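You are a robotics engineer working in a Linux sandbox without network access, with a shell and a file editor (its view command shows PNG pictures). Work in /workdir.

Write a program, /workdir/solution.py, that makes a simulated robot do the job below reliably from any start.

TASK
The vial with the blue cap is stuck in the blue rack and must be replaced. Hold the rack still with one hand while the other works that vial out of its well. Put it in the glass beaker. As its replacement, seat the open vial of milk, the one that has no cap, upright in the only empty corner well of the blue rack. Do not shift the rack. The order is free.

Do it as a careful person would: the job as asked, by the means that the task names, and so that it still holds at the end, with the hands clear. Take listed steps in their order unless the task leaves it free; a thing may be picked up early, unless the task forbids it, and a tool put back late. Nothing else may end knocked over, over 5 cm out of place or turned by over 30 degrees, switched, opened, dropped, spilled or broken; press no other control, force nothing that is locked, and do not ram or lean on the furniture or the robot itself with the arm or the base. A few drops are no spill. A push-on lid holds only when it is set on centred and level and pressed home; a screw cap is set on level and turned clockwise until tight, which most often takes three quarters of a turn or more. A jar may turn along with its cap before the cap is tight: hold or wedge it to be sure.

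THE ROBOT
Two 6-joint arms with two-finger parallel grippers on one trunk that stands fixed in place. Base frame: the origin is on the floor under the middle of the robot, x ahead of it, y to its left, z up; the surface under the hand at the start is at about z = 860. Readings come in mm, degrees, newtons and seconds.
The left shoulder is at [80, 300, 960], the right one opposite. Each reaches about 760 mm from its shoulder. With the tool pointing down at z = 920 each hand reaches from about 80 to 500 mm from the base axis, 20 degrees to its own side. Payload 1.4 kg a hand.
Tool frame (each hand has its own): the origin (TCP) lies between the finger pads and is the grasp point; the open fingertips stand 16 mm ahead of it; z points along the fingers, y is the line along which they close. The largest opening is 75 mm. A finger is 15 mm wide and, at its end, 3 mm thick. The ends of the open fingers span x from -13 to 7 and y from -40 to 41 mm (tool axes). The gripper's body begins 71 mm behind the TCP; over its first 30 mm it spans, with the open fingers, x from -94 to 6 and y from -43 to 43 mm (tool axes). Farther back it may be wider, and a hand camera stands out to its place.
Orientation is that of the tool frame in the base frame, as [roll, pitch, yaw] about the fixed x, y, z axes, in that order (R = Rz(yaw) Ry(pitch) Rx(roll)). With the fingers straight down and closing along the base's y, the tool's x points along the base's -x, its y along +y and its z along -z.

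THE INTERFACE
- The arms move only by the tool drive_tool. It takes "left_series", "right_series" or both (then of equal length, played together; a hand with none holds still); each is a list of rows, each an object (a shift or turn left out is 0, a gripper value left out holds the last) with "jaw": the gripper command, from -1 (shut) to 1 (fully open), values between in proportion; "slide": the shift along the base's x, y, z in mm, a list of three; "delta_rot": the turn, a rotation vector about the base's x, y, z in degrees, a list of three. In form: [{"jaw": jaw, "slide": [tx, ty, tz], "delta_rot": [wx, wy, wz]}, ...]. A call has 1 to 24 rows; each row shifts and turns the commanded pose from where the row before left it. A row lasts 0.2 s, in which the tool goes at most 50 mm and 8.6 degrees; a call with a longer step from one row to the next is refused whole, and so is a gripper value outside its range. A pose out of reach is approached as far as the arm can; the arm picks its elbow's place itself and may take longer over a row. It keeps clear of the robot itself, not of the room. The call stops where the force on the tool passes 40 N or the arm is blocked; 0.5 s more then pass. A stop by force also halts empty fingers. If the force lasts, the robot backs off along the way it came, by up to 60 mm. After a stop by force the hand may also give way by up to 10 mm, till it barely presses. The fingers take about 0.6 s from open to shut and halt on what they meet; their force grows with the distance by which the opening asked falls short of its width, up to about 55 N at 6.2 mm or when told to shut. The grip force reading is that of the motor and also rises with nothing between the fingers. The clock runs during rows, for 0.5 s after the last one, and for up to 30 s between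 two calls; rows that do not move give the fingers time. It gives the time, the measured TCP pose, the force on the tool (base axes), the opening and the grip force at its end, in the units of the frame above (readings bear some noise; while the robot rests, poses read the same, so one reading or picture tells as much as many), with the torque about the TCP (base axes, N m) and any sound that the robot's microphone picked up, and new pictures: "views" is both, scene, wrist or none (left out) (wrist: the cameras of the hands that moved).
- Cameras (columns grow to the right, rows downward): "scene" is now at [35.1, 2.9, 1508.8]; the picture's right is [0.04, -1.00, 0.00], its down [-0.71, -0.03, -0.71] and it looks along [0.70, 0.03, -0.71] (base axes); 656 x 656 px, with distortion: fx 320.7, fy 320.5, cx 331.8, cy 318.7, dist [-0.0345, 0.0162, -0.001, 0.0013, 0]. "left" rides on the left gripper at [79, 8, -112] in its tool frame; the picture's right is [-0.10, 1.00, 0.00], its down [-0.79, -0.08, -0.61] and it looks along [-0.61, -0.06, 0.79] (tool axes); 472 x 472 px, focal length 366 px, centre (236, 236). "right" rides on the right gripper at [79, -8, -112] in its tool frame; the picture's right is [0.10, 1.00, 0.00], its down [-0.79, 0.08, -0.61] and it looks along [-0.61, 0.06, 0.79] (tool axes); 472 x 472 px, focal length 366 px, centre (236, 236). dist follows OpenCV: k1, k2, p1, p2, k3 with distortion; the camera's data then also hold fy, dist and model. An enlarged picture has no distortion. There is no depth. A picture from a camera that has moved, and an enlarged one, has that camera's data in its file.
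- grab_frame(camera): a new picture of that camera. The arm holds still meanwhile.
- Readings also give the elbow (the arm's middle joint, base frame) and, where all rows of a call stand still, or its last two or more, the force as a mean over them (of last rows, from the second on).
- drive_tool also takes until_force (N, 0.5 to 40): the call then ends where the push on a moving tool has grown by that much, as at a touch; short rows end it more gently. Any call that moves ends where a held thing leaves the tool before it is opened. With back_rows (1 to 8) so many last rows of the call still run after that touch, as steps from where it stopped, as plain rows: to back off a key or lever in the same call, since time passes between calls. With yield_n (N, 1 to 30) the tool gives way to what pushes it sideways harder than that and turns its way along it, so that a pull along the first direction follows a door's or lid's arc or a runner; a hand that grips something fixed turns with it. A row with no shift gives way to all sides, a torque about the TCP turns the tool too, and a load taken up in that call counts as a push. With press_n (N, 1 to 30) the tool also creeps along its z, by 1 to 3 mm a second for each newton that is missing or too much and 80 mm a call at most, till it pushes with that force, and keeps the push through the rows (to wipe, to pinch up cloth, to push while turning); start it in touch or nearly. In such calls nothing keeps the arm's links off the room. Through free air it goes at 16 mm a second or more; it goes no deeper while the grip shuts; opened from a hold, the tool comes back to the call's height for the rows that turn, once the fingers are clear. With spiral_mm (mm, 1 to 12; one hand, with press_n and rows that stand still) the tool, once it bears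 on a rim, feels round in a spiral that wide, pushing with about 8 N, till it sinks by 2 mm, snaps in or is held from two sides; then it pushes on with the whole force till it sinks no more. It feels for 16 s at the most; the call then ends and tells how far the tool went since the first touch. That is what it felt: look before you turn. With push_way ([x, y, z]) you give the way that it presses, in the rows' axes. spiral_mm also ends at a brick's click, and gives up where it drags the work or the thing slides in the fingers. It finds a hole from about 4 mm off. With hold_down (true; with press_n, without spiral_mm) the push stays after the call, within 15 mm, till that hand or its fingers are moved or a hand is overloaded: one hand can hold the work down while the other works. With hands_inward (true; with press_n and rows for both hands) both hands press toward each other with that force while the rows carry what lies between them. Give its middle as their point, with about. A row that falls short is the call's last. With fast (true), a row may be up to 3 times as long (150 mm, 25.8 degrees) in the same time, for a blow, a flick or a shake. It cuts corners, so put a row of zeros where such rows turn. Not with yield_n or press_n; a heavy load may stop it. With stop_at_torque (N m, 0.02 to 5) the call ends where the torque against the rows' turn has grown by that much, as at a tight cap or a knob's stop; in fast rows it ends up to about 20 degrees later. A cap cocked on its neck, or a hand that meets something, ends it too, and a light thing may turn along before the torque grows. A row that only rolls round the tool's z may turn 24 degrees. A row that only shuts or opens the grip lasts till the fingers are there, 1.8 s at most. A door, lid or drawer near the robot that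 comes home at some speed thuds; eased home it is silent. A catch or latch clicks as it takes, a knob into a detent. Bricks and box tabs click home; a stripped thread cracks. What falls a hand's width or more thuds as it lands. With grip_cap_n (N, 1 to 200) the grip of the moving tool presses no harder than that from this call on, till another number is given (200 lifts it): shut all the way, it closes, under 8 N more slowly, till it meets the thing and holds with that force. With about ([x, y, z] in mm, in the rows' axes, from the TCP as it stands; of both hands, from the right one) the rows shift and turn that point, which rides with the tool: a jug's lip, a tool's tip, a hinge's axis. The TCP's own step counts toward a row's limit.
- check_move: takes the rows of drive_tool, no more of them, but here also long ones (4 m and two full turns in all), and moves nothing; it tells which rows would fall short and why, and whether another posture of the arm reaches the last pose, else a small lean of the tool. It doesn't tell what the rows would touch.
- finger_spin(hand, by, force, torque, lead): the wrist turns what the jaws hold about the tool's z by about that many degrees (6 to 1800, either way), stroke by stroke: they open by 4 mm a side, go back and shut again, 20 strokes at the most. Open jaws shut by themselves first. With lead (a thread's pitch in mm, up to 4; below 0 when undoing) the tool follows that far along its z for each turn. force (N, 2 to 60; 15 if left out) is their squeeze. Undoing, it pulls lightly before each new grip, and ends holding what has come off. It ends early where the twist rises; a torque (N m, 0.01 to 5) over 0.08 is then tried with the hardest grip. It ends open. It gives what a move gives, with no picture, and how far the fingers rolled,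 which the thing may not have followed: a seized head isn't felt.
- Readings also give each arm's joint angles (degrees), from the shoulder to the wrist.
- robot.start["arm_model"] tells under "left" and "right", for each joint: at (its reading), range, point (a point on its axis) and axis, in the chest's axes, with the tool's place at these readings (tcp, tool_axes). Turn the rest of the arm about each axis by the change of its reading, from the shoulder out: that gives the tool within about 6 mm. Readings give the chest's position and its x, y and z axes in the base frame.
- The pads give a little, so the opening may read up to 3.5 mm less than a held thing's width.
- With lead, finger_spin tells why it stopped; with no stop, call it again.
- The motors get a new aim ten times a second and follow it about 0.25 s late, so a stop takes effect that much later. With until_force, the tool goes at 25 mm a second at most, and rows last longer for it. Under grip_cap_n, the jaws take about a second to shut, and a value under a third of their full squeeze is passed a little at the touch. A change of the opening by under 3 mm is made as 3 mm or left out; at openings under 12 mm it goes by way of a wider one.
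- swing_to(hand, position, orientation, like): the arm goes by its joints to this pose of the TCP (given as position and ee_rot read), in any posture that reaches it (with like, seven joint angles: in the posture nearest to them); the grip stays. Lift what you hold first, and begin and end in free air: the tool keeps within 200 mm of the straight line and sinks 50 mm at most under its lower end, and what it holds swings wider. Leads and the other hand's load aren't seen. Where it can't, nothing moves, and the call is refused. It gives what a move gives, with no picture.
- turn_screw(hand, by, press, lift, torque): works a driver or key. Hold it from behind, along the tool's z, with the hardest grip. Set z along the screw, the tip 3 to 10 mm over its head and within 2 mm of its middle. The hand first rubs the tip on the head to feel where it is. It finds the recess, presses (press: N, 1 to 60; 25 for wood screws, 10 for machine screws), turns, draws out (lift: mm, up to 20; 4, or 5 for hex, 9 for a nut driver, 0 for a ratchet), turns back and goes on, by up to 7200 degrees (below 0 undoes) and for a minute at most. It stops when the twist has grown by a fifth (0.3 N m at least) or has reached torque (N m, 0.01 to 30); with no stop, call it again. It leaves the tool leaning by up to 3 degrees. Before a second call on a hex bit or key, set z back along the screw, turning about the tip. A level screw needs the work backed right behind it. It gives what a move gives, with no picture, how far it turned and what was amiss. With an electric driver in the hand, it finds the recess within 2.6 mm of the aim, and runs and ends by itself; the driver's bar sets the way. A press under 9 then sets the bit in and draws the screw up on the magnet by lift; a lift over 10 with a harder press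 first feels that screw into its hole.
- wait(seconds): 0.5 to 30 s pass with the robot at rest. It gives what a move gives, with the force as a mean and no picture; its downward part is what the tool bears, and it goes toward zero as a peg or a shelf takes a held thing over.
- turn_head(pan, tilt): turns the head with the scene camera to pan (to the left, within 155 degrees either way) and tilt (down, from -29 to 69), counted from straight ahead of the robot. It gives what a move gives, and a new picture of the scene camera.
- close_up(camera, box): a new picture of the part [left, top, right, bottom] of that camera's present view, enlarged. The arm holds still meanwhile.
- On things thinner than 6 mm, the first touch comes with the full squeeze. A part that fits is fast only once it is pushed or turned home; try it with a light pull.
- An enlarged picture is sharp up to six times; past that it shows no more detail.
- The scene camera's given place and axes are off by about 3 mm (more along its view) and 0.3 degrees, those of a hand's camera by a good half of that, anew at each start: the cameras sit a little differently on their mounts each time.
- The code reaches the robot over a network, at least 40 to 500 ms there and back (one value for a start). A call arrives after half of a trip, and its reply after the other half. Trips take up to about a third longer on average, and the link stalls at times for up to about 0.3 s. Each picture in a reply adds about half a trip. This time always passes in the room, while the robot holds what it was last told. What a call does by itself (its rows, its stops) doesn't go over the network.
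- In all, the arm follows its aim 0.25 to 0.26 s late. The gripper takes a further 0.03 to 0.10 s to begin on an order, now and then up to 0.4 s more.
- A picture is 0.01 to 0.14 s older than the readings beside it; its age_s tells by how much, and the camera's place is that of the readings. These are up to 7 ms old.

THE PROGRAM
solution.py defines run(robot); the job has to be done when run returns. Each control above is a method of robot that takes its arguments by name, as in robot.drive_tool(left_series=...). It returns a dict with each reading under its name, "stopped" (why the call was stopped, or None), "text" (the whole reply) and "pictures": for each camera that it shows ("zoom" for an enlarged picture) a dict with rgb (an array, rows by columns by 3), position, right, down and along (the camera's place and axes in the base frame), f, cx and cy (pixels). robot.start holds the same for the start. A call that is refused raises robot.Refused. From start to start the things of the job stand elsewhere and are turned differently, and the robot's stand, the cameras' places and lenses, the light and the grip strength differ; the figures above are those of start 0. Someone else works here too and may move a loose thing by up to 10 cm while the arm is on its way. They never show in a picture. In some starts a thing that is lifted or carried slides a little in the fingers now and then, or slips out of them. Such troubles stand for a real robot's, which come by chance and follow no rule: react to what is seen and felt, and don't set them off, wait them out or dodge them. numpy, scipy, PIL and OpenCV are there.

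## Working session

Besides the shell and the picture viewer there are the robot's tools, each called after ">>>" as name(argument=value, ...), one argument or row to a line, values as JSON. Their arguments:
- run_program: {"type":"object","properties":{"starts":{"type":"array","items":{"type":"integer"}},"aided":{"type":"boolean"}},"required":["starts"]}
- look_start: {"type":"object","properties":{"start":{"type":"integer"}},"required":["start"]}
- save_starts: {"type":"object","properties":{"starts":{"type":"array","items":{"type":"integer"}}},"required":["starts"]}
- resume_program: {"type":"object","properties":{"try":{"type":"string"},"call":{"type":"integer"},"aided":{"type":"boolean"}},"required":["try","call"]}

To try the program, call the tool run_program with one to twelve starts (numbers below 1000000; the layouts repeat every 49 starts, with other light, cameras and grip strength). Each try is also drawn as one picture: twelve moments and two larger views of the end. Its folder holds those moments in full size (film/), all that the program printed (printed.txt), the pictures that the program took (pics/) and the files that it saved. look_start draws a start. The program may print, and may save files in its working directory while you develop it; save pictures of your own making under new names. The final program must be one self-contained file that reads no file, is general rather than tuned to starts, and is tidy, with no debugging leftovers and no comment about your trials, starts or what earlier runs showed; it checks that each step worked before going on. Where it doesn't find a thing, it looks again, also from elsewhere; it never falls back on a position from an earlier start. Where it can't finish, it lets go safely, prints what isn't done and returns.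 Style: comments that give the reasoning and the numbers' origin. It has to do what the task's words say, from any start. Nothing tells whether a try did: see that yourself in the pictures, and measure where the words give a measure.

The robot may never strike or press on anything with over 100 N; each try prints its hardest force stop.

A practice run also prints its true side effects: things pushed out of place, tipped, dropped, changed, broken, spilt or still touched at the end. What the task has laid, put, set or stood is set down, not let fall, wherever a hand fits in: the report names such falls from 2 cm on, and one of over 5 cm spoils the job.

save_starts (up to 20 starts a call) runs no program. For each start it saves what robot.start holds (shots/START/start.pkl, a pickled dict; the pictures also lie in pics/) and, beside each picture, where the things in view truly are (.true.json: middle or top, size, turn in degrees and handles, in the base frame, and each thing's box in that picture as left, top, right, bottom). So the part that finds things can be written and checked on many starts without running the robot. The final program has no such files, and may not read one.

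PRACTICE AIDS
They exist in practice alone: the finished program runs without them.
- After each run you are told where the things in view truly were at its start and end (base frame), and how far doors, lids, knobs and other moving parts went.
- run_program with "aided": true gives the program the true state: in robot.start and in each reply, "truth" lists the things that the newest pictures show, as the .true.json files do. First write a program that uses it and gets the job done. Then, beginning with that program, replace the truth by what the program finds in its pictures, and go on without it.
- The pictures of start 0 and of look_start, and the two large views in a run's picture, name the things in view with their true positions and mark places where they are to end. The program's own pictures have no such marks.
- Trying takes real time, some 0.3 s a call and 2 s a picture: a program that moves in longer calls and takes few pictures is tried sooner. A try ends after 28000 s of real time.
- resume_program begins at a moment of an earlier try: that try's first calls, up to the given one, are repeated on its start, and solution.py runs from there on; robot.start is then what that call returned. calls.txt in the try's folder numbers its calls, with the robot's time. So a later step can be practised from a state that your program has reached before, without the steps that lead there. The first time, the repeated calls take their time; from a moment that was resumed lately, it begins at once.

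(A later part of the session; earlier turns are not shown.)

```bash
cd /workdir && cat src/1_geometry.py src/3_plan.py
```

```text
"""Swap the stuck blue-capped vial in the blue rack for the open vial of milk.

The head camera finds the things. The arms' readings are off by millimetres and degrees, so each
hand learns its own error by looking at the rack's grid of wells, and looks again at whatever it is
about to touch. A small planner picks hands and finger angles that reach and stay clear; where one
hand cannot reach both ends of a trip, the vial is stood on the bench for the other hand to take.
Lengths are in mm and angles in degrees, in the base frame, unless said otherwise.
"""
import contextlib
import copy
from collections import namedtuple

import cv2
import numpy as np
from scipy.ndimage import uniform_filter1d
from scipy.spatial.transform import Rotation

# ---------------------------------------------------------------------------------------------
# The things. Sizes are measured on the things themselves; where they stand is always looked up.
# ---------------------------------------------------------------------------------------------
BENCH = 860.0                       # height of the bench top, as the task gives it
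RACK_TOP, WELL_FLOOR = BENCH + 81, BENCH + 25
RACK_HALF = np.array([194.0, 99.0])
PEG_TOP = RACK_TOP + 5              # stacking pegs at the corners and the middle of the long sides
PEGS = np.array([[u, v] for u in (-183, 0, 183) for v in (-89, 89)], float)
FEET = np.array([[u, v] for u in (-186, -156, -20, 20, 156, 186) for v in (-86, 86)], float)   # their ends
PITCH, WELL_R, CHAMFER = 46.0, 19.0, 1.5
WELLS = np.array([[(i - 3.5) * PITCH, (j - 1.5) * PITCH] for i in range(8) for j in range(4)])
CORNERS = (0, 3, 28, 31)            # indices into WELLS
EMPTY, WHITE, BLUE, MILK = range(4)  # what a well holds
VIAL_R, VIAL_H = 17.5, 76.0
CAP_R, CAP_H, CAPPED_H = 21.0, 14.0, 80.0
CAP_TOP = WELL_FLOOR + CAPPED_H
WIDTH = {"blue": 2 * CAP_R, "milk": 2 * VIAL_R}     # of the two vials, where they are gripped
BEAKER_R, BEAKER_RIM, BEAKER_FLOOR = 35.0, BENCH + 95, BENCH + 3

# ---------------------------------------------------------------------------------------------
# The arms: link lengths from robot.start["arm_model"], outlines from the task and the cameras.
# Joints here are: swing, shoulder (0 = up), elbow (0 = straight), wrist pitch, wrist yaw, roll.
# ---------------------------------------------------------------------------------------------
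SIDE = {"left": 1, "right": -1}
OTHER = {"left": "right", "right": "left"}
SHOULDER_OUT, UPPER_ARM, FOREARM, WRIST = 20.0, 264.0, 252.2, 74.0
WRIST_TO_TCP = np.array([43.9, 0.0, 166.4])     # tool axes
JOINT_LOW = np.array([-140, -80, 0, -66, -80, -110.0])   # the stops, less 8 degrees to spare
JOINT_HIGH = np.array([140, 110, 150, 94, 80, 110.0])
JOINT_STIFFNESS = np.array([80, 80, 80, 10, 10, 10.0])   # N m per radian, measured
CAMERA = np.array([79.0, 0.0, -112.0])          # a hand's camera in tool axes, as the task gives it
FULL_GAP = 75.0
UP = np.array([0.0, 0.0, 1.0])

# Balls (x, y, z, radius) that cover the hand, in tool axes. A finger's y counts from its pad.
FINGER_BALLS = np.array([[6, 2, 15, 1], [-4.5, 1.5, 14.5, 1.5], [6, 3.3, 9, 1], [6, 4.3, 4, 1], [6, 5.2, -1, 1],
                         [6, 6.2, -6, 1], [-17, 3, 0, 3], [3, 4.5, -12, 4], [2, 5, -20, 5], [-33, 5, -20, 5],
                         [-1, 8, -38, 8], [-52, 8, -42, 8], [-5, 12, -58, 12], [-45, 12, -58, 12],
                         [-85, 12, -58, 12]], float)
BODY_BALLS = np.array([[x, y, -77, 13] for x in (-7, -44, -81) for y in (-40, 0, 40)]
                      + [[-44, 0, z, 30] for z in (-110, -140, -170)] + [[-100, 0, -166, 32]]
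                      + [[50, 0, -123, 6], [87, 0, -122, 14]], float)      # ends with the camera
ARM_BALL_R = 38.0


def turn(axis, degrees):
    """Rotation matrices about base axis 0, 1 or 2, for any array of angles."""
    a = np.radians(degrees)
    R = np.zeros(np.shape(a) + (3, 3))
    i, j = (axis + 1) % 3, (axis + 2) % 3
    R[..., axis, axis] = 1
    R[..., i, i] = R[..., j, j] = np.cos(a)
    R[..., j, i], R[..., i, j] = np.sin(a), -np.sin(a)
    return R


def from_rotvec(degrees):
    return Rotation.from_rotvec(degrees, degrees=True).as_matrix()


def to_rotvec(R):
    return Rotation.from_matrix(R).as_rotvec(degrees=True)


def vec(*parts):
    """Stack scalars or arrays into vectors along a new last axis."""
    return np.stack(np.broadcast_arrays(*parts), -1).astype(float)


def apply(R, v):
    return (R @ np.asarray(v)[..., None])[..., 0]


def length(v):
    return np.sqrt((np.asarray(v) ** 2).sum(-1))


def at_height(xy, z):
    xy = np.asarray(xy)
    return vec(xy[..., 0], xy[..., 1], z)


def circle(n, radius=1.0):
    a = np.arange(n) * 2 * np.pi / n
    return radius * vec(np.cos(a), np.sin(a))


def tool_axes(heading, tilt):
    """Fingers tilted from straight down toward a heading, closing along a level line."""
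    return turn(2, heading) @ turn(1, 180.0 - np.asarray(tilt))


def shoulder(hand):
    return np.array([60.0, 300.0 * SIDE[hand], 960.0])


def bearing(hand, point):
    d = np.asarray(point)[..., :2] - shoulder(hand)[:2]
    return np.degrees(np.arctan2(d[..., 1], d[..., 0]))


def joints_for(hand, p, R):
    """Joint angles for tool poses, and how many mm of reach are left (below 0: out of reach)."""
    wrist = p - apply(R, WRIST_TO_TCP) - shoulder(hand)
    swing = np.degrees(np.arctan2(wrist[..., 1], wrist[..., 0]))
    local = turn(2, -swing) @ R
    pitch = np.arctan2(local[..., 0, 2], local[..., 2, 2]) % (2 * np.pi)
    yaw = np.degrees(np.arcsin(np.clip(local[..., 1, 2], -1, 1)))
    roll = np.degrees(np.arctan2(local[..., 1, 0], local[..., 1, 1]))
    out = length(wrist[..., :2]) - SHOULDER_OUT - WRIST * np.sin(pitch)
    up = wrist[..., 2] - WRIST * np.cos(pitch)
    span = np.hypot(out, up)
    elbow = np.arccos(np.clip((span**2 - UPPER_ARM**2 - FOREARM**2) / (2 * UPPER_ARM * FOREARM), -1, 1))
    lift = np.arctan2(out, up) - np.arctan2(FOREARM * np.sin(elbow), UPPER_ARM + FOREARM * np.cos(elbow))
    joints = vec(swing, np.degrees(lift), np.degrees(elbow), np.degrees(pitch - lift - elbow), yaw, roll)
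    spare = np.minimum(joints - JOINT_LOW, JOINT_HIGH - joints)[..., [0, 1, 3, 4, 5]].min(-1)
    slack = UPPER_ARM + FOREARM - span
    return joints, np.where(spare < 0, np.minimum(slack, spare), slack)


def chain(hand, joints):
    """Elbow, wrist pitch joint, TCP and tool axes for joint angles."""
    swing, lift, elbow, pitch, yaw, roll = np.moveaxis(joints, -1, 0)
    plane = turn(2, swing)
    points = [shoulder(hand) + SHOULDER_OUT * plane[..., 0]]
    for link, angle in ((UPPER_ARM, lift), (FOREARM, lift + elbow), (WRIST, lift + elbow + pitch)):
        R = plane @ turn(1, angle)
        points.append(points[-1] + link * R[..., 2])
    R = R @ turn(0, -yaw) @ turn(2, roll)
    return points[1], points[2], points[3] + apply(R, WRIST_TO_TCP), R


def pose_at(hand, joints):
    return chain(hand, joints)[2:]


def jacobian(hand, joints):
    """Shift (mm) and turn (degrees) of the tool for one degree at each joint."""
    p, R = pose_at(hand, joints)
    moved, turned = pose_at(hand, joints + 0.01 * np.eye(6))
    return np.hstack([moved - p, to_rotvec(turned @ R.T)]).T / 0.01


def arm_balls(hand, joints, gap):
    """Centres and radii of the balls that cover fingers, hand, camera and forearm."""
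    elbow, wrist, p, R = chain(hand, joints)
    finger = FINGER_BALLS + [0, gap / 2, 0, 0]
    balls = np.vstack([finger, finger * [1, -1, 1, 1], BODY_BALLS])
    balls[-1, 1] = 8 * SIDE[hand]
    arm = np.stack([wrist + share * (elbow - wrist) for share in (0, 0.25, 0.5)], -2)
    centres = p[..., None, :] + balls[:, :3] @ np.swapaxes(R, -1, -2)
    return np.concatenate([centres, arm], -2), np.append(balls[:, 3], [ARM_BALL_R] * 3)


def tip_depth(tilt):
    """How far the fingers' lowest corner hangs below the TCP."""
    return 16 * np.cos(np.radians(tilt)) + 7 * np.sin(np.radians(tilt))


# ---------------------------------------------------------------------------------------------
# Planning: which hand, at what angle, by way of which place on the bench.
# ---------------------------------------------------------------------------------------------
CARRY_HEIGHT = CAP_TOP + 16         # of a carried vial's bottom: over the caps and the beaker
REACH_SLACK = 4.0                   # kept in hand, since a stretched arm sags and reads wrong
OPEN_GAP = 64.0                     # 11 mm a side round a cap, and narrow beside the other hand
FALLS = (4, 9, 14, 16, 18, 22, 28, 35, 42)      # heights over the floor at which the fingers may let go
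RELEASE_GAP = {"blue": 45.0, "milk": 41.0}      # barely open in the beaker, or the fingers would wedge in its rim
STEEPEST = 75.0                     # tilt at which the hand's camera comes down on the rack, with a vial at its top
SWERVES = np.array([-45, -30, -20, -10, 0, 10, 20, 30, 45.0])   # heading, off the arm's own plane
TILTS = np.r_[12:40:4, 40:56:2, 56:85:3.0]

# A place where a vial can stand: its bottom's height there, the height of the rim round it, the
# sideways play for leaning the vial inside that rim, the most lean in it, and whether it is so far
# off that the vial has to be tipped in.
Place = namedtuple("Place", "name xy floor mouth play lean far", defaults=(12.0, False))
# How a vial sits in the hand: fingers tilted against its axis, the axis that far ahead of the TCP,
# its bottom that far below it.
Grip = namedtuple("Grip", "tilt ahead below")
# One hand's trip with a vial, from one place to another.
Trip = namedtuple("Trip", "hand grip source source_heading goal goal_heading cost")


def on_bench(name, xy):
    return Place(name, np.array(xy[:2]), BENCH, BENCH, 0.0, 0.0)


class World:
    """What is known of the bench, and how far a hand would stay from it all."""

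    def __init__(self):
        self.rack_xy, self.rack_yaw, self.contents = None, None, None
        self.edge, self.spots = None, None      # the bench's front edge; bare places on it
        self.standing = {}                      # where the beaker and vials on the bench stand
        self.lost = {}                          # where a thing that is missing last was
        self.setbacks = []                      # hand, point and heading of each visit that failed

    def from_rack(self, uv):
        return self.rack_xy + np.asarray(uv) @ turn(2, self.rack_yaw)[:2, :2].T

    def to_rack(self, xy):
        return (np.asarray(xy)[..., :2] - self.rack_xy) @ turn(2, self.rack_yaw)[:2, :2]

    def off_rack(self, xy):
        d = np.abs(self.to_rack(xy)) - RACK_HALF
        return length(np.maximum(d, 0)) + np.minimum(d.max(-1), 0)

    def well(self, index):
        return Place(index, self.from_rack(WELLS[index]), WELL_FLOOR, RACK_TOP, 2.2)

    def far_well(self, index):
        """A vial of 35 mm passes a rim of 38 at any lean below 23 degrees."""
        return self.well(index)._replace(lean=22.0, far=True)

    def beaker(self, xy=None):
        """The beaker as a place; with xy, after noting that it stands there."""
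        if xy is not None:
            self.standing["beaker"] = xy
        return Place("beaker", self.standing["beaker"], BEAKER_FLOOR, BEAKER_RIM, 12.0)

    def clearance(self, centres, radii, skip=()):
        """Least gap between balls and the things, less 2 mm for the fingers and 4 for the rest."""
        posts = [(k, self.from_rack(WELLS[k]), CAP_R, CAP_TOP) for k in np.nonzero(self.contents)[0]]
        posts += [("peg", xy, 3.0, PEG_TOP) for xy in self.from_rack(PEGS)]
        posts += [(name, xy, BEAKER_R, BEAKER_RIM) if name == "beaker" else (name, xy, CAP_R, BENCH + CAPPED_H)
                  for name, xy in self.standing.items()]
        reserve = np.broadcast_to(radii + np.clip(radii / 2, 2, 4), centres.shape[:-1])
        gaps = centres[..., 2] - CAP_TOP - reserve
        low = gaps < 30
        xy, z = centres[low][:, :2], centres[low][:, 2]

        def outside(sideways, above):
            return np.hypot(np.maximum(sideways, 0), np.maximum(above, 0)) + np.minimum(np.maximum(sideways, above), 0)

        nearest = np.minimum(z - BENCH, outside(self.off_rack(xy), z - RACK_TOP))
        for name, centre, radius, top in posts:
            sideways = np.hypot(xy[:, 0] - centre[0], xy[:, 1] - centre[1]) - radius
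            if name == "beaker":                # a wall 2 mm thick: fingertips may dip inside
                nearest = np.minimum(nearest, outside(np.abs(sideways + 0.5) - 1, z - top))
            elif name not in skip:
                nearest = np.minimum(nearest, outside(sideways, z - top))
        gaps[low] = nearest - reserve[low]
        return np.minimum(gaps.min(-1), 30)

    def hidden(self, eyes, points, skip=()):
        """For each eye, which points lie behind the rack or a vial."""
        eyes = eyes[..., None, None, :]
        along = eyes + np.linspace(0.15, 0.85, 8)[:, None] * (points[:, None] - eyes)
        return self.clearance(along, np.zeros(1), skip) < 0

    def strain(self, hand, p, R, gap, skip=()):
        """A cost for tool poses: infinite if out of reach or touching, high if nearly so."""
        joints, slack = joints_for(hand, p, R)
        cost = np.full(slack.shape, np.inf)
        ok = slack >= REACH_SLACK - 0.01
        clear = self.clearance(*arm_balls(hand, joints[ok], gap), skip)
        cost[ok] = np.where(clear < 0, np.inf, 25 * np.exp(-np.abs(clear) / 5) + 25 * np.exp(-slack[ok] / 12))
        return cost


def holding_pose(grip, bottom, heading, lean=0.0):
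    """The tool pose that has the vial's bottom at a point, its top leaning back toward the hand."""
    offset = apply(turn(2, heading) @ turn(1, -np.asarray(lean)), vec(grip.ahead, 0, -np.asarray(grip.below)))
    return bottom - offset, tool_axes(heading, grip.tilt + lean)


def lean_needed(hand, grip, place, heading, z, lost=0.0):
    """The least lean that brings a vial over a place within reach, and the most that fits there."""
    depth = place.mouth - np.asarray(z, float)
    allowed = np.where(depth > 0, np.minimum(np.degrees(np.arctan(place.play / np.clip(depth, 1, VIAL_H))), place.lean),
                       np.minimum(place.lean - 0.5 * depth, 28))
    bottom = at_height(place.xy, z)
    lean = np.zeros(np.broadcast(grip.tilt, heading, z).shape)
    for _ in range(4):      # each degree of lean wins about 3.5 mm of reach
        slack = joints_for(hand, *holding_pose(grip, bottom, heading, lean))[1]
        lean = np.clip(lean + (REACH_SLACK + (0 if place.far else 8) + lost - slack) / 3.5, 0, allowed)
    return lean


def backed_off(p, R, distance, slope=0.6):
    """A pose drawn back from a vial: along the fingers, but by no more than a share of the way back."""
    way = -R[..., 2] * [1, 1, 0]
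    way = way * np.minimum(1, slope / np.maximum(length(way), 1e-6))[..., None]
    return p + np.asarray(distance)[..., None] * at_height(way, np.sqrt(1 - length(way) ** 2)), R


def visit_costs(world, hand, grips, place, falls, gap):
    """For each grip: the best cost and heading for taking or leaving a vial at a place."""
    grip = Grip(*(np.asarray(g)[:, None, None] for g in grips))
    headings = bearing(hand, place.xy) + SWERVES
    heading, skip = headings[:, None], (place.name,)
    falls = np.array(falls, float)
    z = np.concatenate([place.floor + falls, [place.mouth - 12, place.mouth + 6] if place.play else [], [CARRY_HEIGHT]])
    lean = lean_needed(hand, grip, place, heading, z)
    p, R = holding_pose(grip, at_height(place.xy, z), heading, lean)
    n = len(falls)
    low = world.strain(hand, p[:, :, :n], R[:, :, :n], gap, skip)
    way_out = world.strain(hand, *backed_off(p[:, :, :n], R[:, :, :n], 25.0), gap, skip)
    high = world.strain(hand, p[:, :, n:], R[:, :, n:], 2 * CAP_R, skip) + lean[:, :, n:] * np.where(z[n:] < place.mouth + 7, 1.0, 0.1)
    # A fall under 20 mm counts as setting down; beyond that it is only a last resort.
    drop = 0.4 * falls + 4 * (falls > 17) + 25 * (falls > 19)
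    cost = low + way_out / 4 + lean[:, :, :n] + high.max(-1, keepdims=True) + drop + 0.12 * np.abs(SWERVES)[:, None]
    if not place.play:      # on the bench, the hand has only its camera's sight of the vial to go by
        outline = at_height(place.xy + circle(6, VIAL_R + 6), BENCH + 15)
        usable = np.isfinite(cost)
        cost[usable] += 90 * world.hidden((p + R @ CAMERA)[:, :, :n][usable], outline, skip).mean(-1)
    for tried_hand, xy, tried_heading in world.setbacks:
        cost += (tried_hand == hand and length(xy - place.xy) < 15) * (10 + 15 * (np.abs(heading - tried_heading) < 12))
    cost = cost.reshape(len(cost), -1)
    return cost.min(1), headings[cost.argmin(1) // n]


def tipping_costs(world, hand, grips, place):
    """Like visit_costs for a well at the very end of the reach, which the head cannot judge to 10 mm."""
    grip = Grip(*(np.asarray(g)[:, None] for g in grips))
    headings = bearing(hand, place.xy) + SWERVES
    lean = STEEPEST - grip.tilt
    joints, slack = joints_for(hand, *holding_pose(grip, at_height(place.xy, place.mouth), headings, lean))
    clear = world.clearance(*arm_balls(hand, joints, RELEASE_GAP["milk"]), (place.name,))
    # Dearer than any upright way; the vial is let go 4 mm higher, and the clearance holds 4 mm in reserve.
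    cost = np.where((slack > -12) & (clear > -8) & (lean > 0) & (lean < place.lean), 150 - 6 * slack, np.inf)
    return cost.min(1), headings[cost.argmin(1)]


def grip_choices(vial, goal):
    """Grips worth trying, each with a cost for being less sure than a deep, centred one."""
    overlaps = (12, 15) if vial == "blue" or goal.far else (15, 19, 23, 27)     # of the fingers over the vial's top
    height = CAPPED_H if vial == "blue" else VIAL_H
    tilt, extra, overlap = (g.ravel() for g in np.meshgrid(TILTS, (0, 4.0), overlaps))
    grips = Grip(tilt, 8 * np.sin(np.radians(tilt)) + extra, height - overlap + tip_depth(tilt))
    shallow = extra + 0.6 * (max(overlaps) - overlap) + 3 * np.maximum(15 - overlap, 0)
    # Past 48 degrees the hand's camera no longer sees the vial's bottom and what is under it.
    return grips, shallow + 0.1 * np.abs(tilt - 30) + 0.7 * np.maximum(tilt - 48, 0)


def plan_routes(world, vial, source, goal, held=None):
    """All ways to bring a vial to its goal, cheapest first: one trip, or two by way of the bench.

    For a vial that is in a hand already, held is that hand and its grip, and there is no source.
    """
    def first(hand):
        if held:
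            return Grip(*(np.array([g]) for g in held[1])), np.zeros(1), [None]
        cost, heading = visit_costs(world, hand, grips, source, [0], OPEN_GAP)
        return grips, grip_cost + cost, heading

    def last(hand, some_grips):
        if goal.far:
            return tipping_costs(world, hand, some_grips, goal)
        return visit_costs(world, hand, some_grips, goal, FALLS, RELEASE_GAP[vial])

    def best_trip(hand, some_grips, start, take, end, leave):
        cost = take[0] + leave[0]
        k = cost.argmin()
        return Trip(hand, Grip(*(g[k] for g in some_grips)), start, take[1][k], end, leave[1][k], cost[k])

    def shortlist(some_grips, cost, heading):
        """The best grip of each tilt, so that few need to be tried at the many bare places."""
        picks = [min(np.nonzero(some_grips.tilt == t)[0], key=cost.__getitem__) for t in np.unique(some_grips.tilt)]
        picks = np.array([k for k in picks if cost[k] < cost.min() + 25], int)
        return Grip(*(g[picks] for g in some_grips)), (cost[picks], np.asarray(heading)[picks])

    grips, grip_cost = grip_choices(vial, goal)
    takes = {hand: first(hand) for hand in ([held[0]] if held else SIDE)}
    routes = [[best_trip(hand, some, source, take, goal, last(hand, some))] for hand, (some, *take) in takes.items()]
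    if min(map(route_cost, routes)) > 70:       # a second trip never costs less than this
        givers = {hand: shortlist(*take) for hand, take in takes.items() if np.isfinite(take[1].min())}
        leaves = {hand: last(hand, grips) for hand in SIDE}
        takers = {hand: shortlist(grips, grip_cost + cost, heading) for hand, (cost, heading) in leaves.items() if np.isfinite(cost.min())}
        for xy in free_spots(world, vial) if givers and takers else ():
            spot = on_bench(vial, xy)
            there = [best_trip(hand, some, source, take, spot, visit_costs(world, hand, some, spot, [0], WIDTH[vial] + 12))
                     for hand, (some, take) in givers.items()]
            onward = [best_trip(hand, some, spot, visit_costs(world, hand, some, spot, [0], OPEN_GAP), goal, leave)
                      for hand, (some, leave) in takers.items()]
            routes += [[trip, min(onward, key=lambda t: t.cost)] for trip in there]
    return sorted((r for r in routes if np.isfinite(route_cost(r))), key=route_cost)


def route_cost(route):
    return sum(trip.cost + 15 for trip in route)


def plan_put_down(world, vial, hand, grip):
    """The place on the bench, and the heading, at which a hand can best stand the vial it holds."""
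    grips = Grip(*(np.array([g]) for g in grip))
    options = [(visit_costs(world, hand, grips, on_bench(vial, xy), [0], WIDTH[vial] + 12), xy) for xy in free_spots(world, vial)]
    (_, heading), xy = min(options, key=lambda option: option[0][0][0])
    return on_bench(vial, xy), heading[0]


def free_spots(world, vial):
    """Bare places with room round them, those best in reach of both hands first."""
    spots = world.spots[world.off_rack(world.spots) > 45]
    for name, xy in world.standing.items():
        if name != vial:
            spots = spots[length(spots - xy) > (85 if name == "beaker" else 70)]
    stretch = np.maximum(*(length(spots - shoulder(hand)[:2]) for hand in SIDE))
    chosen = []
    for xy in spots[np.argsort(stretch)]:
        if all(length(xy - c) > 28 for c in chosen):
            chosen.append(xy)
    return chosen[:20]


def pressing_pose(xy, heading, tilt, above=0.0):
    """The tool pose that has the shut fingers' lowest corner over a point of the rack's top."""
    R = tool_axes(heading, tilt)
    return at_height(xy, RACK_TOP + above) - apply(R, [7, 0, 16.0]), R


def plan_hold(world, trip):
    """Where the other hand presses on the rack during a trip's pull: (cost, point, heading, tilt)."""
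    hand = OTHER[trip.hand]
    # The flats between four wells, 24 mm across. Where the rack overhangs the bench's edge, a push
    # outside the feet that stand on the bench would tip it. Its middle is always safe: it stands.
    flats = world.from_rack([[i * PITCH, j * PITCH] for i in range(-3, 4) for j in (-1, 0, 1)])
    feet = world.from_rack(FEET)
    support = cv2.convexHull(np.vstack([feet[feet[:, 0] > world.edge + 4], world.rack_xy + circle(4, 3.0)]).astype(np.float32))
    flats = flats[[cv2.pointPolygonTest(support, tuple(xy), True) > 0 for xy in flats]]
    k, swerve, tilt = (g.ravel() for g in np.meshgrid(np.arange(len(flats)), SWERVES, TILTS))
    xy = flats[k]
    heading = bearing(hand, xy) + swerve
    p, R = pressing_pose(xy, heading, tilt, 7.0)
    cost = world.strain(hand, p, R, 0.0) + world.strain(hand, p + 45 * UP, R, 0.0) / 2
    cost += 0.15 * tilt + 0.6 * np.maximum(tilt - 48, 0) + 0.2 * np.abs(swerve) + 0.06 * length(xy - trip.source.xy)
    picks = np.argsort(cost)[:min(400, np.isfinite(cost).sum())]
    if not len(picks):
        return np.inf, None, None, None

    z = np.array([WELL_FLOOR, WELL_FLOOR + 30, RACK_TOP, CARRY_HEIGHT])
    lean = lean_needed(trip.hand, trip.grip, trip.source, trip.source_heading, z)
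    pull = holding_pose(trip.grip, at_height(trip.source.xy, z), trip.source_heading, lean)
    theirs, their_radii = arm_balls(trip.hand, joints_for(trip.hand, *pull)[0], OPEN_GAP)
    ours, our_radii = arm_balls(hand, joints_for(hand, p[picks], R[picks])[0], 0.0)
    apart = np.min([(length(ours[:, :, None] - balls) - our_radii[:, None] - their_radii).min((1, 2)) for balls in theirs], 0)
    cost = cost[picks] + np.where(apart < 15, np.inf, 90 * np.exp(-np.abs(apart) / 14))
    best = picks[cost.argmin()]
    return cost.min(), xy[best], heading[best], tilt[best]
```

```bash
cd /workdir && cat src/2_vision.py
```

```text
# ---------------------------------------------------------------------------------------------
# Seeing. Each thing is found by projecting its known shape into a picture and scoring the match.
# ---------------------------------------------------------------------------------------------
MILK_R, MILK_LOW, MILK_HIGH = 16.3, 2.5, 39.5   # the milk inside its vial
SHOWN_PART = {"milk": (MILK_R, MILK_LOW, MILK_HIGH), "blue": (CAP_R, CAPPED_H - CAP_H, CAPPED_H)}
GRAZE = 84.0            # how far round a vial a hand's camera sees, from the side that faces it


def near_arc(radius, height, level=0):
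    return (radius, height, -65, level), (radius, height, 65, level)


def far_arc(radius, height, level=0):
    return (radius, height, 110, level), (radius, height, 250, level)


def sides(radius, low, high):
    return [((radius, low, angle, 0), (radius, high, angle, 0)) for angle in (GRAZE, -GRAZE)]


# The curves along which a vial shows edges, each from a first to a last point as on_vial takes them.
EDGES = {"milk": [near_arc(15.5, 0.0), near_arc(MILK_R, MILK_LOW), near_arc(MILK_R, MILK_HIGH, 1), far_arc(MILK_R, MILK_HIGH, 1),
                  *sides(MILK_R, 6, 37), *sides(17.35, 6, 62)],
         "blue": [near_arc(15.5, 0.0), near_arc(20.7, 66.0), near_arc(20.3, 80.0), far_arc(20.3, 80.0),
                  *sides(20.8, 67, 78), *sides(17.35, 6, 62)]}
CLEAR = 0.18            # fit_vial's clarity is 0.25 to 0.55 on a vial, and about 0.1 on anything else
DEBUG = {}  #DBG


class View:
    """A picture without distortion, and where its camera is."""

    def __init__(self, picture):
        self.rgb = cv2.GaussianBlur(picture["rgb"].astype(np.float32), (0, 0), 0.8)
        self.position = np.array(picture["position"], float)
        self.axes = Rotation.from_matrix(np.array([picture[k] for k in ("right", "down", "along")]).T).as_matrix()
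        self.f, self.centre = picture["f"], np.array([picture["cx"], picture["cy"]]) - 0.5
        # Ratios and logarithms, so that neither the light's strength nor its tint matters much.
        self.blueness = (self.rgb[..., 2] - self.rgb[..., :2].max(-1)) / (self.rgb[..., 2] + 12)
        self.blue = self.blueness > 0.3
        self.light = np.log(self.rgb.mean(-1) + 10)
        self.log_planes = np.log(np.moveaxis(self.rgb, -1, 0) + 10).copy()
        self.blue_light = self.log_planes[2]

    def placed(self, position, axes):
        view = copy.copy(self)
        view.position, view.axes = position, axes
        return view

    def moved(self, step, pivot):
        """The same picture, its camera shifted by step[:3] and turned by step[3:] about a pivot."""
        R = from_rotvec(step[3:])
        return self.placed(pivot + R @ (self.position - pivot) + step[:3], R @ self.axes)

    def pixels(self, points):
        q = (points - self.position) @ self.axes
        return self.centre + self.f * q[..., :2] / np.maximum(q[..., 2:], 1.0)

    def rays(self, pixels):
        return at_height((pixels - self.centre) / self.f, 1.0) @ self.axes.T

    def inside(self, pixels, margin=3):
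        return ((pixels > margin) & (pixels < np.array(self.rgb.shape[1::-1]) - 1 - margin)).all(-1)

    def colours(self, pixels):
        return np.stack([sample(plane, pixels) for plane in self.log_planes], -1)

    def at(self, image, points):
        return sample(image, self.pixels(points))


def sample(image, pixels):
    """An image's values at fractional pixels; 0 outside it."""
    flat = np.asarray(pixels, np.float32).reshape(-1, 2)
    padded = np.vstack([flat, np.zeros((-len(flat) % 1024 or 1024, 2), np.float32)]).reshape(-1, 1024, 2)
    values = cv2.remap(np.asarray(image, np.float32), padded, None, cv2.INTER_LINEAR)
    return values.ravel()[:len(flat)].reshape(np.shape(pixels)[:-1])


def grid(*axes):
    return vec(*np.meshgrid(*axes, indexing="ij"))


def search(score, start, span, rounds=4, steps=7):
    """The best-scoring parameters near a start, on ever finer grids, and their score."""
    best, span = np.array(start, float), np.array(span, float)
    offsets = grid(*(np.linspace(-1, 1, steps if s else 1) for s in span)).reshape(-1, len(span))
    for _ in range(rounds):
        tried = best + offsets * span
        scores = score(tried)
        best, span = tried[scores.argmax()], span * 2.4 / (steps - 1)
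    return best, scores.max()


def find_rack(view):
    """The rack's middle and turn in a picture of the head camera, or None."""
    count, labels, stats, _ = cv2.connectedComponentsWithStats(view.blue.astype(np.uint8))
    if count < 2:
        return None
    blob = cv2.findNonZero((labels == 1 + stats[1:, cv2.CC_STAT_AREA].argmax()).astype(np.uint8))
    outline = cv2.fillConvexPoly(np.zeros(labels.shape, np.uint8), cv2.convexHull(blob), 1)
    # A box stands where both its top and its foot fall inside its outline.
    xy = grid(np.arange(200, 1100, 4.0), np.arange(-700, 800, 4.0)).reshape(-1, 2)
    xy = xy[(view.at(outline, at_height(xy, RACK_TOP)) > 0.5) & (view.at(outline, at_height(xy, BENCH + 8)) > 0.5)]
    if len(xy) * 16 < 2 * RACK_HALF.prod():
        return None
    middle, size, angle = cv2.minAreaRect(xy.astype(np.float32))
    ring = circle(12)

    def dark_wells(poses):
        wells = poses[:, None, :2] + WELLS @ np.swapaxes(turn(2, poses[:, 2])[:, :2, :2], 1, 2)
        inner, outer = (view.pixels(at_height(wells[:, :, None] + r * ring, RACK_TOP)) for r in (15.5, 22.5))
        step = np.clip(sample(view.blue_light, outer) - sample(view.blue_light, inner), -0.1, 0.3) / 0.3
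        return (step * sample(view.blue, outer) * sample(view.blue, inner)).mean((1, 2))

    pose, score = search(dark_wells, [*middle, angle + 90 * (size[0] < size[1])], [20, 20, 8], rounds=5, steps=9)
    return (pose[:2], pose[2]) if score > 0.25 else None


def read_wells(view, world):
    """What each well holds. The far half of its mouth shows dark, unless its own cap hides it."""
    middles = world.from_rack(WELLS)
    away = (middles - view.position[:2]) / length(middles - view.position[:2])[:, None]
    points = at_height((middles + 11 * away)[:, None] + np.vstack([circle(8, 2.5), circle(12, 5.0)]), RACK_TOP)
    contents = np.where(view.at(view.blue, points).mean(1) < 0.4, WHITE, EMPTY)
    level = np.median(view.at(view.blue_light, points), 1)
    face = np.percentile(view.at(view.blue_light, at_height(world.from_rack(WELLS + [0, PITCH / 2]), RACK_TOP)), 40)
    dark = np.median(level[contents == EMPTY]) if (contents == EMPTY).any() else face
    glow = np.where(contents == EMPTY, (level - dark) / max(face - dark, 0.1), 0)
    if glow.max() > 0.65:       # a cap is as bright as the rack's face (1), an empty well stays under 0.3
        contents[glow.argmax()] = BLUE
    return contents


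def milk_seated(view, world, well):
    """Whether milk lies deep in a well: its top shows white in the mouth, and not over the far rim."""
    middle = world.from_rack(WELLS[well])
    away = (middle - view.position[:2]) / length(middle - view.position[:2])
    top, rim = (at_height(middle + d * away + circle(8, 2.0), z) for d, z in ((10, WELL_FLOOR + MILK_HIGH), (WELL_R + 3, RACK_TOP)))
    red = view.log_planes[0]
    return np.median(view.at(red, top)) - np.median(view.at(red, rim)) > 0.4 and view.at(view.blue, top).mean() < 0.3


def survey_bench(view):
    """The x of the bench's front edge, and points on it with 36 mm of featureless steel all round."""
    xs = np.arange(280, 800, 2.0)
    xy = grid(xs, np.arange(-420, 560, 2.0))
    pixels = view.pixels(at_height(xy, BENCH))
    across, along = np.gradient(cv2.GaussianBlur(sample(view.light, pixels), (0, 0), 1.0))
    seen = view.inside(pixels, 6) & (cv2.dilate(sample(view.blue, pixels), np.ones((21, 5))) == 0)
    # The edge is the farthest long line that runs across the view; drawers and handles lie below it.
    lined = cv2.dilate(((np.abs(cv2.blur(across, (15, 1))) > 0.014) & seen).astype(np.uint8), np.ones((5, 1)))
    share = lined.sum(1) / np.maximum(seen.sum(1), 200)
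    rows = np.nonzero((share > 0.6) & (xs < 560))[0]
    if not len(rows):
        return None
    edge = xs[rows.max()] - 8
    smooth = (np.hypot(across, along) < 0.025) & seen & (xy[..., 0] > edge)
    room = 2 * cv2.distanceTransform(smooth.astype(np.uint8), cv2.DIST_L2, 5)
    return edge, xy[::4, ::4][room[::4, ::4] > 36]


def find_rims(view, near, span, heights=(0.0,)):
    """Thin dark rings like the beaker's rim, best first: the middle of each, and how much of it shows."""
    scale = view.f / length(at_height(near, BEAKER_RIM) - view.position)       # pixels to the mm
    width = 2 * int(1.6 * scale) + 3
    closed = cv2.morphologyEx(view.light, cv2.MORPH_CLOSE, cv2.getStructuringElement(cv2.MORPH_ELLIPSE, (width, width)))
    ridge = np.clip((closed - view.light) / 0.15, 0, 1) * ~view.blue

    def ring(middles, image=ridge):
        on, inner, outer = (view.at(image, middles[:, None] + at_height(circle(48, BEAKER_R + d), 0)).mean(1) for d in (0, -6, 6))
        return on - (inner + outer) / 2

    soft = cv2.GaussianBlur(ridge, (0, 0), 0.2 * width)
    tried = grid(*(np.arange(c - span, c + span + 1, 2.5) for c in near), BEAKER_RIM + np.array(heights)).reshape(-1, 3)
    scores = np.concatenate([ring(part, soft) for part in np.array_split(tried, 1 + len(tried) // 8000)])
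    for _ in range(6):
        start = tried[scores.argmax()]
        yield search(ring, start, [3, 3, 3 * (len(heights) > 1)])
        scores[length(tried - start) < 10] = -np.inf


def beaker_match(view, rims):
    """How well beakers with their rims here show: a thin line for the rim, and streaks just inside both walls."""
    scale = view.f / length(rims[0] - view.position)

    def colours(radius, height, angle, steps):
        """Along a curve on the glass and along its copies, so many steps of 1.3 mm farther out."""
        pixels = view.pixels(on_vial(view.position, rims, UP, radius, height, angle))
        along = np.gradient(pixels[0], axis=0)
        across = max(1.3 * scale, 1.4) * vec(along[:, 1], -along[:, 0]) / length(along)[:, None]
        across *= np.sign(((pixels[0] - view.pixels(rims[0] + height[:, None] * UP)) * across).sum(1))[:, None]
        lines = pixels + np.array(steps)[:, None, None, None] * across
        return uniform_filter1d(view.colours(lines), 5, 2) * view.inside(lines).all(0)[..., None]

    step = np.diff(colours(BEAKER_R, np.zeros(80), np.linspace(-180, 180, 80), range(-4, 5)), axis=0)
    line = np.sqrt(np.maximum(-(step[1:] * step[:-1]).sum(-1), 0))      # the colour changes, and changes back
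    line /= line + 0.07
    walls = []
    for angle in (88, -88):
        jump = length(np.diff(colours(BEAKER_R - 1, np.linspace(-78, -10, 24), np.full(24, angle), range(-3, 6)), axis=0))
        jump /= jump + 0.05
        walls.append((jump[:4].mean(0) - jump[5:].mean(0)).mean(1))
    return (line[3] - line[[0, 1, 5, 6]].mean(0)).mean(1) + 0.6 * np.min(walls, 0) + 0.2 * np.max(walls, 0)


def find_beaker(view, world, near, span):
    """Where the beaker stands, and how well it shows: 0.4 to 1 if it is there, else under 0.33."""
    finds = [(rim[:2], search(lambda tried: beaker_match(view, tried), rim, [3, 3, 0], 2)[1] * (world.off_rack(rim) > 0))
             for rim, _ in find_rims(view, near, span)]
    return max(finds, key=lambda find: find[1])


def on_vial(eye, bottoms, axes, radius, height, angle, level=0):
    """Points on vials: so far from the axis, so high along it, and so far round it from the eye's side."""
    axes = np.broadcast_to(axes, bottoms.shape)
    across = np.cross(axes, eye - bottoms)
    across /= length(across)[:, None]
    out = vec(radius * np.cos(np.radians(angle)), radius * np.sin(np.radians(angle))) @ np.stack([np.cross(across, axes), across], 1)
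    height = height - level * out[..., 2] / np.maximum(axes[:, 2:], 0.5)      # a liquid's top stays level
    return bottoms[:, None] + height[..., None] * axes[:, None] + out


def edge_points(vial):
    """Twenty points on each of a vial's edges, as on_vial takes them."""
    return np.concatenate([np.linspace(first, last, 20) for first, last in EDGES[vial]]).T


def silhouette(view, vial, bottoms, axes, grown):
    """Pixels round what shows best of vials, the milk or the blue cap, grown by some mm."""
    radius, low, high = SHOWN_PART[vial]
    eye_height = np.mean(((view.position - bottoms) * axes).sum(-1))
    side, arc = np.linspace(low + 2, high - 2, 8), np.linspace(-75, 75, 9)
    height = np.r_[side, side, low - grown + 0 * arc, high + grown + 0 * arc]
    angle = np.r_[GRAZE + 0 * side, -GRAZE + 0 * side, arc + 180 * (eye_height < low), arc + 180 * (eye_height > high)]
    return view.pixels(on_vial(view.position, bottoms, axes, radius + grown, height, angle, (vial == "milk") * (height > high - 2)))


def vial_match(view, vial, bottoms, axes, width):
    """How well vials at these poses stand out from what is round them in a picture (1: fully)."""
    inner, outer = (silhouette(view, vial, bottoms, axes, grown) for grown in (-width, width))
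    blue = sample(view.blue, inner)
    step = sample(view.light, inner) - sample(view.light, outer)
    if vial == "milk":      # glare on the steel can be brighter than milk, but that is the exception
        match = np.tanh(np.maximum(step, -0.5 * step) / 0.3) * (1 - blue)
    else:
        match = np.tanh((np.abs(step) + blue - sample(view.blue, outer)) / 0.6) * blue
    return (match * view.inside(outer)).mean(1)


def fit_vial(view, vial, bottom, axis, doubt, lean_doubt):
    """Lay a vial on a hand's picture. Gives its bottom, its axis and how clearly its edges show.

    Before the picture, its place is in doubt by some mm and its lean by some degrees.
    """
    # Steps go sideways, up and away in the picture, and lean sideways and away: each shows on its own.
    middle_height = np.mean(SHOWN_PART[vial][1:])
    middle = bottom + middle_height * axis
    away = (middle - view.position) / length(middle - view.position)
    sideways = np.cross(away, axis) / length(np.cross(away, axis))
    shifts, leans = np.array([sideways, np.cross(sideways, away), away]), np.array([sideways, np.cross(axis, sideways)])
    scale = view.f / length(middle - view.position)             # pixels to the mm

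    def pose(steps):
        axes = axis + np.tan(np.radians(steps[:, 3:])) @ leans
        axes /= length(axes)[:, None]
        return middle + steps[:, :3] @ shifts - middle_height * axes, axes

    def unlikely(steps):
        return 0.004 * length(steps / [doubt, doubt, doubt, lean_doubt / 2, lean_doubt]) ** 2

    def edge_pixels(steps):
        return view.pixels(on_vial(view.position, *pose(steps), *edge_points(vial)))

    def normals_at(pixels):
        along = np.gradient(pixels.reshape(-1, 20, 2), axis=1).reshape(-1, 2)
        return vec(along[:, 1], -along[:, 0]) / length(along)[:, None]

    def edginess(pixels, normals, width):
        """How much of an edge crosses each pixel (0 to 1); along a curve, bubbles average out."""
        half = max(1.0, width * scale) * normals
        jump = view.colours(pixels + half) - view.colours(pixels - half)
        jump = uniform_filter1d((jump * view.inside(pixels)[..., None]).reshape(len(pixels), -1, 20, 3), 5, 2)
        return (length(jump) / (length(jump) + 0.2)).reshape(len(pixels), -1)

    def refine(step):
        for span in ([1.5, 2.4, 10, 4, 8], [0.8, 1.6, 6, 2, 5], [0.3, 0.4, 2, 0.6, 2], [0.1, 0.15, 0.7, 0.25, 0.7]):
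            pixels = edge_pixels(step[None])[0]
            normals, pitch = normals_at(pixels), 0.1 * scale
            table = edginess(pixels + (np.arange(-60, 61) * pitch)[:, None, None] * normals, normals, max(0.25, 0.25 * span[1]))
            slopes = ((edge_pixels(step + 0.1 * np.eye(5)) - pixels) * normals).sum(-1) / 0.1 / pitch
            tried = grid(*(np.linspace(-s, s, n) for s, n in zip(span, (5, 13, 11, 5, 7)))).reshape(-1, 5)
            scores = table[np.clip(np.rint(tried @ slopes).astype(int) + 60, 0, 120), np.arange(len(pixels))].mean(1)
            step = step + tried[(scores - unlikely(step + tried)).argmax()]
        seen = view.inside(pixels)
        return step, (table[60] - np.median(table, 0))[seen].sum() / max(seen.sum(), 60)

    # Colour and outline narrow the search down; against the rack, only edges tell where a blue cap is.
    spans, strides = 2.5 * np.array([doubt, doubt, min(doubt, 6), 0, lean_doubt]), [2.5, 2.5, 6, 1, 6]
    tried = grid(*(np.arange(-(s // d), s // d + 1) * d for s, d in zip(spans, strides))).reshape(-1, 5)
    tried = tried[np.argsort(unlikely(tried) - vial_match(view, vial, *pose(tried), 2.5))[:400]]
    pixels, starts = edge_pixels(tried), []
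    scores = edginess(pixels, normals_at(pixels[0]), 1.5).mean(1) - unlikely(tried)
    for _ in range(3):
        starts.append(tried[scores.argmax()])
        scores[length(tried[:, :2] - starts[-1][:2]) < 4] = -np.inf
    step, clarity = max(map(refine, starts), key=lambda fit: fit[1] - unlikely(fit[0]))
    bottoms, axes = pose(step[None])
    DEBUG.update(edges=np.zeros((0, 2)), pixels=edge_pixels(step[None])[0], match=vial_match(view, vial, bottoms, axes, 1.5)[0])  #DBG
    return bottoms[0], axes[0], clarity


def find_milk(view, world, near, span):
    """Where a cylinder of milk, brighter than what is round it, stands; and how well it matches."""
    def bright(xy):
        inner, outer = (silhouette(view, "milk", at_height(xy, BENCH), UP, grown) for grown in (-2.5, 2.5))
        step = np.clip((sample(view.light, inner) - sample(view.light, outer)) / 0.3, -0.5, 1) * view.inside(outer)
        # Not where the line of sight crosses the rack: there a white cap would pass for milk.
        crossing = xy + (view.position[:2] - xy) * (CAP_TOP - CAP_H / 2 - BENCH - 20) / (view.position[2] - BENCH - 20)
        return step.mean(1) * (np.minimum(world.off_rack(xy), world.off_rack(crossing)) > 0)

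    tried = grid(*(np.arange(c - span, c + span + 1, 3.0) for c in near)).reshape(-1, 2)
    start = tried[np.concatenate([bright(part) for part in np.array_split(tried, 1 + len(tried) // 8000)]).argmax()]
    return search(bright, start, [3, 3])


def find_cap(view, world, near, span):
    """Where a blue-capped vial stands outside the rack, and how much of its cap shows."""
    box = np.array([at_height(world.from_rack((RACK_HALF + 4) * corner), z) for corner in grid((-1, 1), (-1, 1)).reshape(-1, 2)
                    for z in (BENCH, PEG_TOP)])
    blue = cv2.fillConvexPoly(view.blue.astype(np.uint8), cv2.convexHull(view.pixels(box).astype(np.int32)), 0)
    sliver = int(9 * view.f / length(at_height(near, BEAKER_RIM) - view.position))     # 9 mm: what may stick out of that box
    count, _, stats, middles = cv2.connectedComponentsWithStats(cv2.morphologyEx(blue, cv2.MORPH_OPEN, np.ones((sliver, sliver))))
    rays = view.rays(middles[1:])
    caps = view.position + rays * ((BENCH + CAPPED_H - CAP_H / 2 - view.position[2]) / rays[:, 2:])
    shares = stats[1:, cv2.CC_STAT_AREA] * (length(caps - view.position) / view.f) ** 2 / (np.pi * CAP_R**2)
    shares *= (np.abs(caps[:, :2] - near) < span).all(1) & (shares < 2)
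    return (caps[shares.argmax(), :2], shares.max()) if count > 1 else (near, 0.0)


def hides(eye, rays, xy, radius=CAP_R, top=CAP_TOP):
    """Which rays from the eye meet a capped vial that stands in the rack at xy."""
    climb = np.where(np.abs(rays[..., 2]) < 1e-6, 1e-6, rays[..., 2])
    first, last = np.maximum(np.sort([(RACK_TOP - eye[2]) / climb, (top - eye[2]) / climb], 0), 0)
    to_axis = xy - eye[:2]
    nearest = np.clip(rays[..., :2] @ to_axis / ((rays[..., :2] ** 2).sum(-1) + 1e-9), first, last)
    return (last > 0) & (length(nearest[..., None] * rays[..., :2] - to_axis) < radius)


def well_rims(view, world):
    """Points on the empty wells' rims that a camera sees: in space, in the picture, and outward."""
    middles = world.from_rack(WELLS[world.contents == EMPTY])
    outward = np.tile(circle(24), (len(middles), 1))
    middles = np.repeat(middles, 24, 0)
    points = at_height(middles + WELL_R * outward, RACK_TOP - CHAMFER)
    sight = view.position - points
    near_side = (sight[:, :2] * outward).sum(1) > sight[:, 2]       # there the chamfer's top hides its foot
    points[near_side] += CHAMFER * at_height(outward, 1.0)[near_side]
    seen = (sight[:, 2] > 10) & (-sight @ view.axes[:, 2] > 25)
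    for xy in world.from_rack(WELLS[world.contents != EMPTY]):
        seen &= ~hides(view.position, -sight, xy, CAP_R + 2, CAP_TOP + 1)
    pixels = view.pixels(points)
    along = view.pixels(points + 0.1 * vec(-outward[:, 1], outward[:, 0], 0)) - pixels
    normals = vec(along[:, 1], -along[:, 0]) / (length(along)[:, None] + 1e-9)
    size = ((pixels - view.pixels(at_height(middles, RACK_TOP))) * normals).sum(1)
    seen &= view.inside(pixels) & (np.abs(size) > 3)
    return points[seen], pixels[seen], (normals * np.sign(size)[:, None])[seen]


def rack_guesses(view, world, pivot):
    """Turns of a hand's camera (up to 11 degrees) that lay the rack roughly on the picture, best first."""
    cell, pad = 4, 18
    size = view.blue.shape[0] // cell
    brightest = cv2.dilate(view.rgb[..., 2] * view.blue, np.ones((41, 41), np.uint8))
    dark = view.blue & (view.rgb[..., 2] < 0.62 * brightest)
    other = ~view.blue & (view.rgb.max(-1) > 70)        # the black fingers tell nothing
    face, hole, other = (cv2.resize(m.astype(np.float32), (size, size), interpolation=cv2.INTER_AREA)
                         for m in (view.blue & ~dark, dark, other))
    steps = (np.arange(-pad, size + pad) + 0.5) * cell - 0.5
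    guesses = []
    for roll in (-4, 0, 4):
        axes = view.axes @ turn(2, roll)
        rays = view.rays(grid(steps, steps)[..., ::-1]) @ view.axes @ axes.T
        eye, local = at_height(world.to_rack(view.position), view.position[2]), rays @ turn(2, world.rack_yaw) + 1e-9
        low, high = (at_height(-RACK_HALF, BENCH + 15) - eye) / local, (at_height(RACK_HALF, RACK_TOP) - eye) / local
        body = np.maximum(np.minimum(low, high).max(-1), 0) < np.maximum(low, high).min(-1)
        top = eye[:2] + local[..., :2] * high[..., 2:]
        wells = (high[..., 2] > 0) & (np.abs(top) < [4 * PITCH, 2 * PITCH]).all(-1) & (length(top % PITCH - PITCH / 2) < WELL_R + 0.5)
        drawn = np.where(wells, 2, body.astype(int))
        for k in sorted(np.nonzero(world.contents)[0], key=lambda k: -length(WELLS[k] - eye[:2])):
            drawn[hides(eye, local, WELLS[k])] = world.contents[k] == BLUE
        match = sum(cv2.matchTemplate((drawn == kind).astype(np.float32), worth, cv2.TM_CCORR)
                    for kind, worth in enumerate((-face - hole, face - hole / 2 - other, hole - face - other / 2)))
        for row, column in np.argwhere(match == cv2.dilate(match, np.ones((5, 5)))):
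            R = axes @ from_rotvec(np.degrees([pad - row, column - pad, 0]) * cell / view.f) @ view.axes.T
            guesses.append((match[row, column], np.r_[(R - np.eye(3)) @ (pivot - view.position), to_rotvec(R)]))
    return [step for _, step in sorted(guesses, key=lambda g: -g[0])[:4]]


def fit_rack(view, world, pivot, step, prior, reaches=(14, 10, 7, 4, 3, 2, 2)):
    """Move a camera by a step about a pivot till the wells' rims lie on the picture's edges.

    Gives the step, what the picture alone tells of it (information matrix and vector), and the
    number of rim points that then lie within a pixel of an edge.
    """
    for reach in reaches:
        points, pixels, normals = well_rims(view.moved(step, pivot), world)
        if len(points) < 12:
            return step, None, None, 0
        offsets = np.arange(-reach - 1.5, reach + 1.6, 0.5)
        lines = pixels[:, None] + offsets[:, None] * normals[:, None]
        level, blue = sample(view.blue_light, lines), sample(view.blueness, lines)
        rise = (level[:, 4:] - level[:, :-4]) * (blue[:, 4:] > 0.3) * (blue[:, :-4] > 0.15)
        k = np.clip(rise.argmax(1), 1, rise.shape[1] - 2)
        before, peak, after = (rise[np.arange(len(k)), k + d] for d in (-1, 0, 1))
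        found = (peak > 0.08) & (peak >= before) & (peak >= after)
        if found.sum() < 12:
            return step, None, None, 0
        offset = offsets[k + 2] + 0.25 * (before - after) / np.minimum(before - 2 * peak + after, -1e-6)
        points, edges, normals = points[found], (pixels + offset[:, None] * normals)[found], normals[found]

        def misses(s):
            return ((view.moved(s, pivot).pixels(points) - edges) * normals).sum(1)

        for _ in range(3):
            miss = misses(step)
            slopes = np.array([misses(step + 0.01 * e) - miss for e in np.eye(6)]).T / 0.01
            weight = 1 / (1 + (miss / (0.25 * reach)) ** 2) / (0.5 * reach) ** 2
            information = slopes.T @ (slopes * weight[:, None])
            evidence = information @ step - slopes.T @ (weight * miss)
            step = np.linalg.solve(information + prior, evidence)
    return step, information, evidence, int((np.abs(misses(step)) < 1).sum())
```

```bash
cd /workdir && cat dev/tr.sh; cat dev/x_miss.py; ls -d runs/* 2>/dev/null | tail -30; ls; cat dev/sol_dbg.py | head -120
```

```text
#!/bin/bash
# tr.sh run from to : compact trace lines by call number
awk -v a=$2 -v b=$3 '{n=$1+0; if($1 ~ /^[0-9]+$/) cur=n; if(cur>=a && cur<=b) print}' /workdir/runs/$1/trace.txt | sed -E 's/ +/ /g; s/\[ /[/g; s/ \]/]/g; s/ sd .*//' | cut -c1-${4:-150}
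# dev only: milk alone, aimed beside its well on purpose
exec(open('/workdir/dev/dbg.py').read())
_d=Job.delivered
Job.delivered=lambda self,v: v=='blue' or _d(self,v)
_seat=Job.seat
def seat(self,arm,place,heading):
    rng=np.random.default_rng(int(abs(place.xy[0])*1000)%100000); d=rng.uniform(6,9)*circle(36)[rng.integers(36)]
    print('FAKE miss',d@turn(2,heading)[:2,:2]); return _seat(self,arm,place._replace(xy=place.xy+d),heading)
Job.seat=seat
runs/049_start0
runs/049_start2
runs/049_start49
runs/049_start51
runs/050_start1
runs/050_start3
runs/050_start4
runs/050_start6
runs/050_start7
runs/050_start8
runs/051_start210
runs/051_start211
runs/051_start212
runs/051_start213
runs/051_start214
runs/051_start215
runs/051_start216
runs/051_start217
runs/051_start218
runs/051_start219
runs/052_start210
runs/052_start214
runs/053_start14
runs/053_start20
runs/053_start3
runs/053_start8
runs/054_start13
runs/054_start14
runs/054_start210
runs/054_start3
dev
pics
runs
shots
solution.py
src
start0
exec(open('/workdir/dev/dbg.py').read())
```

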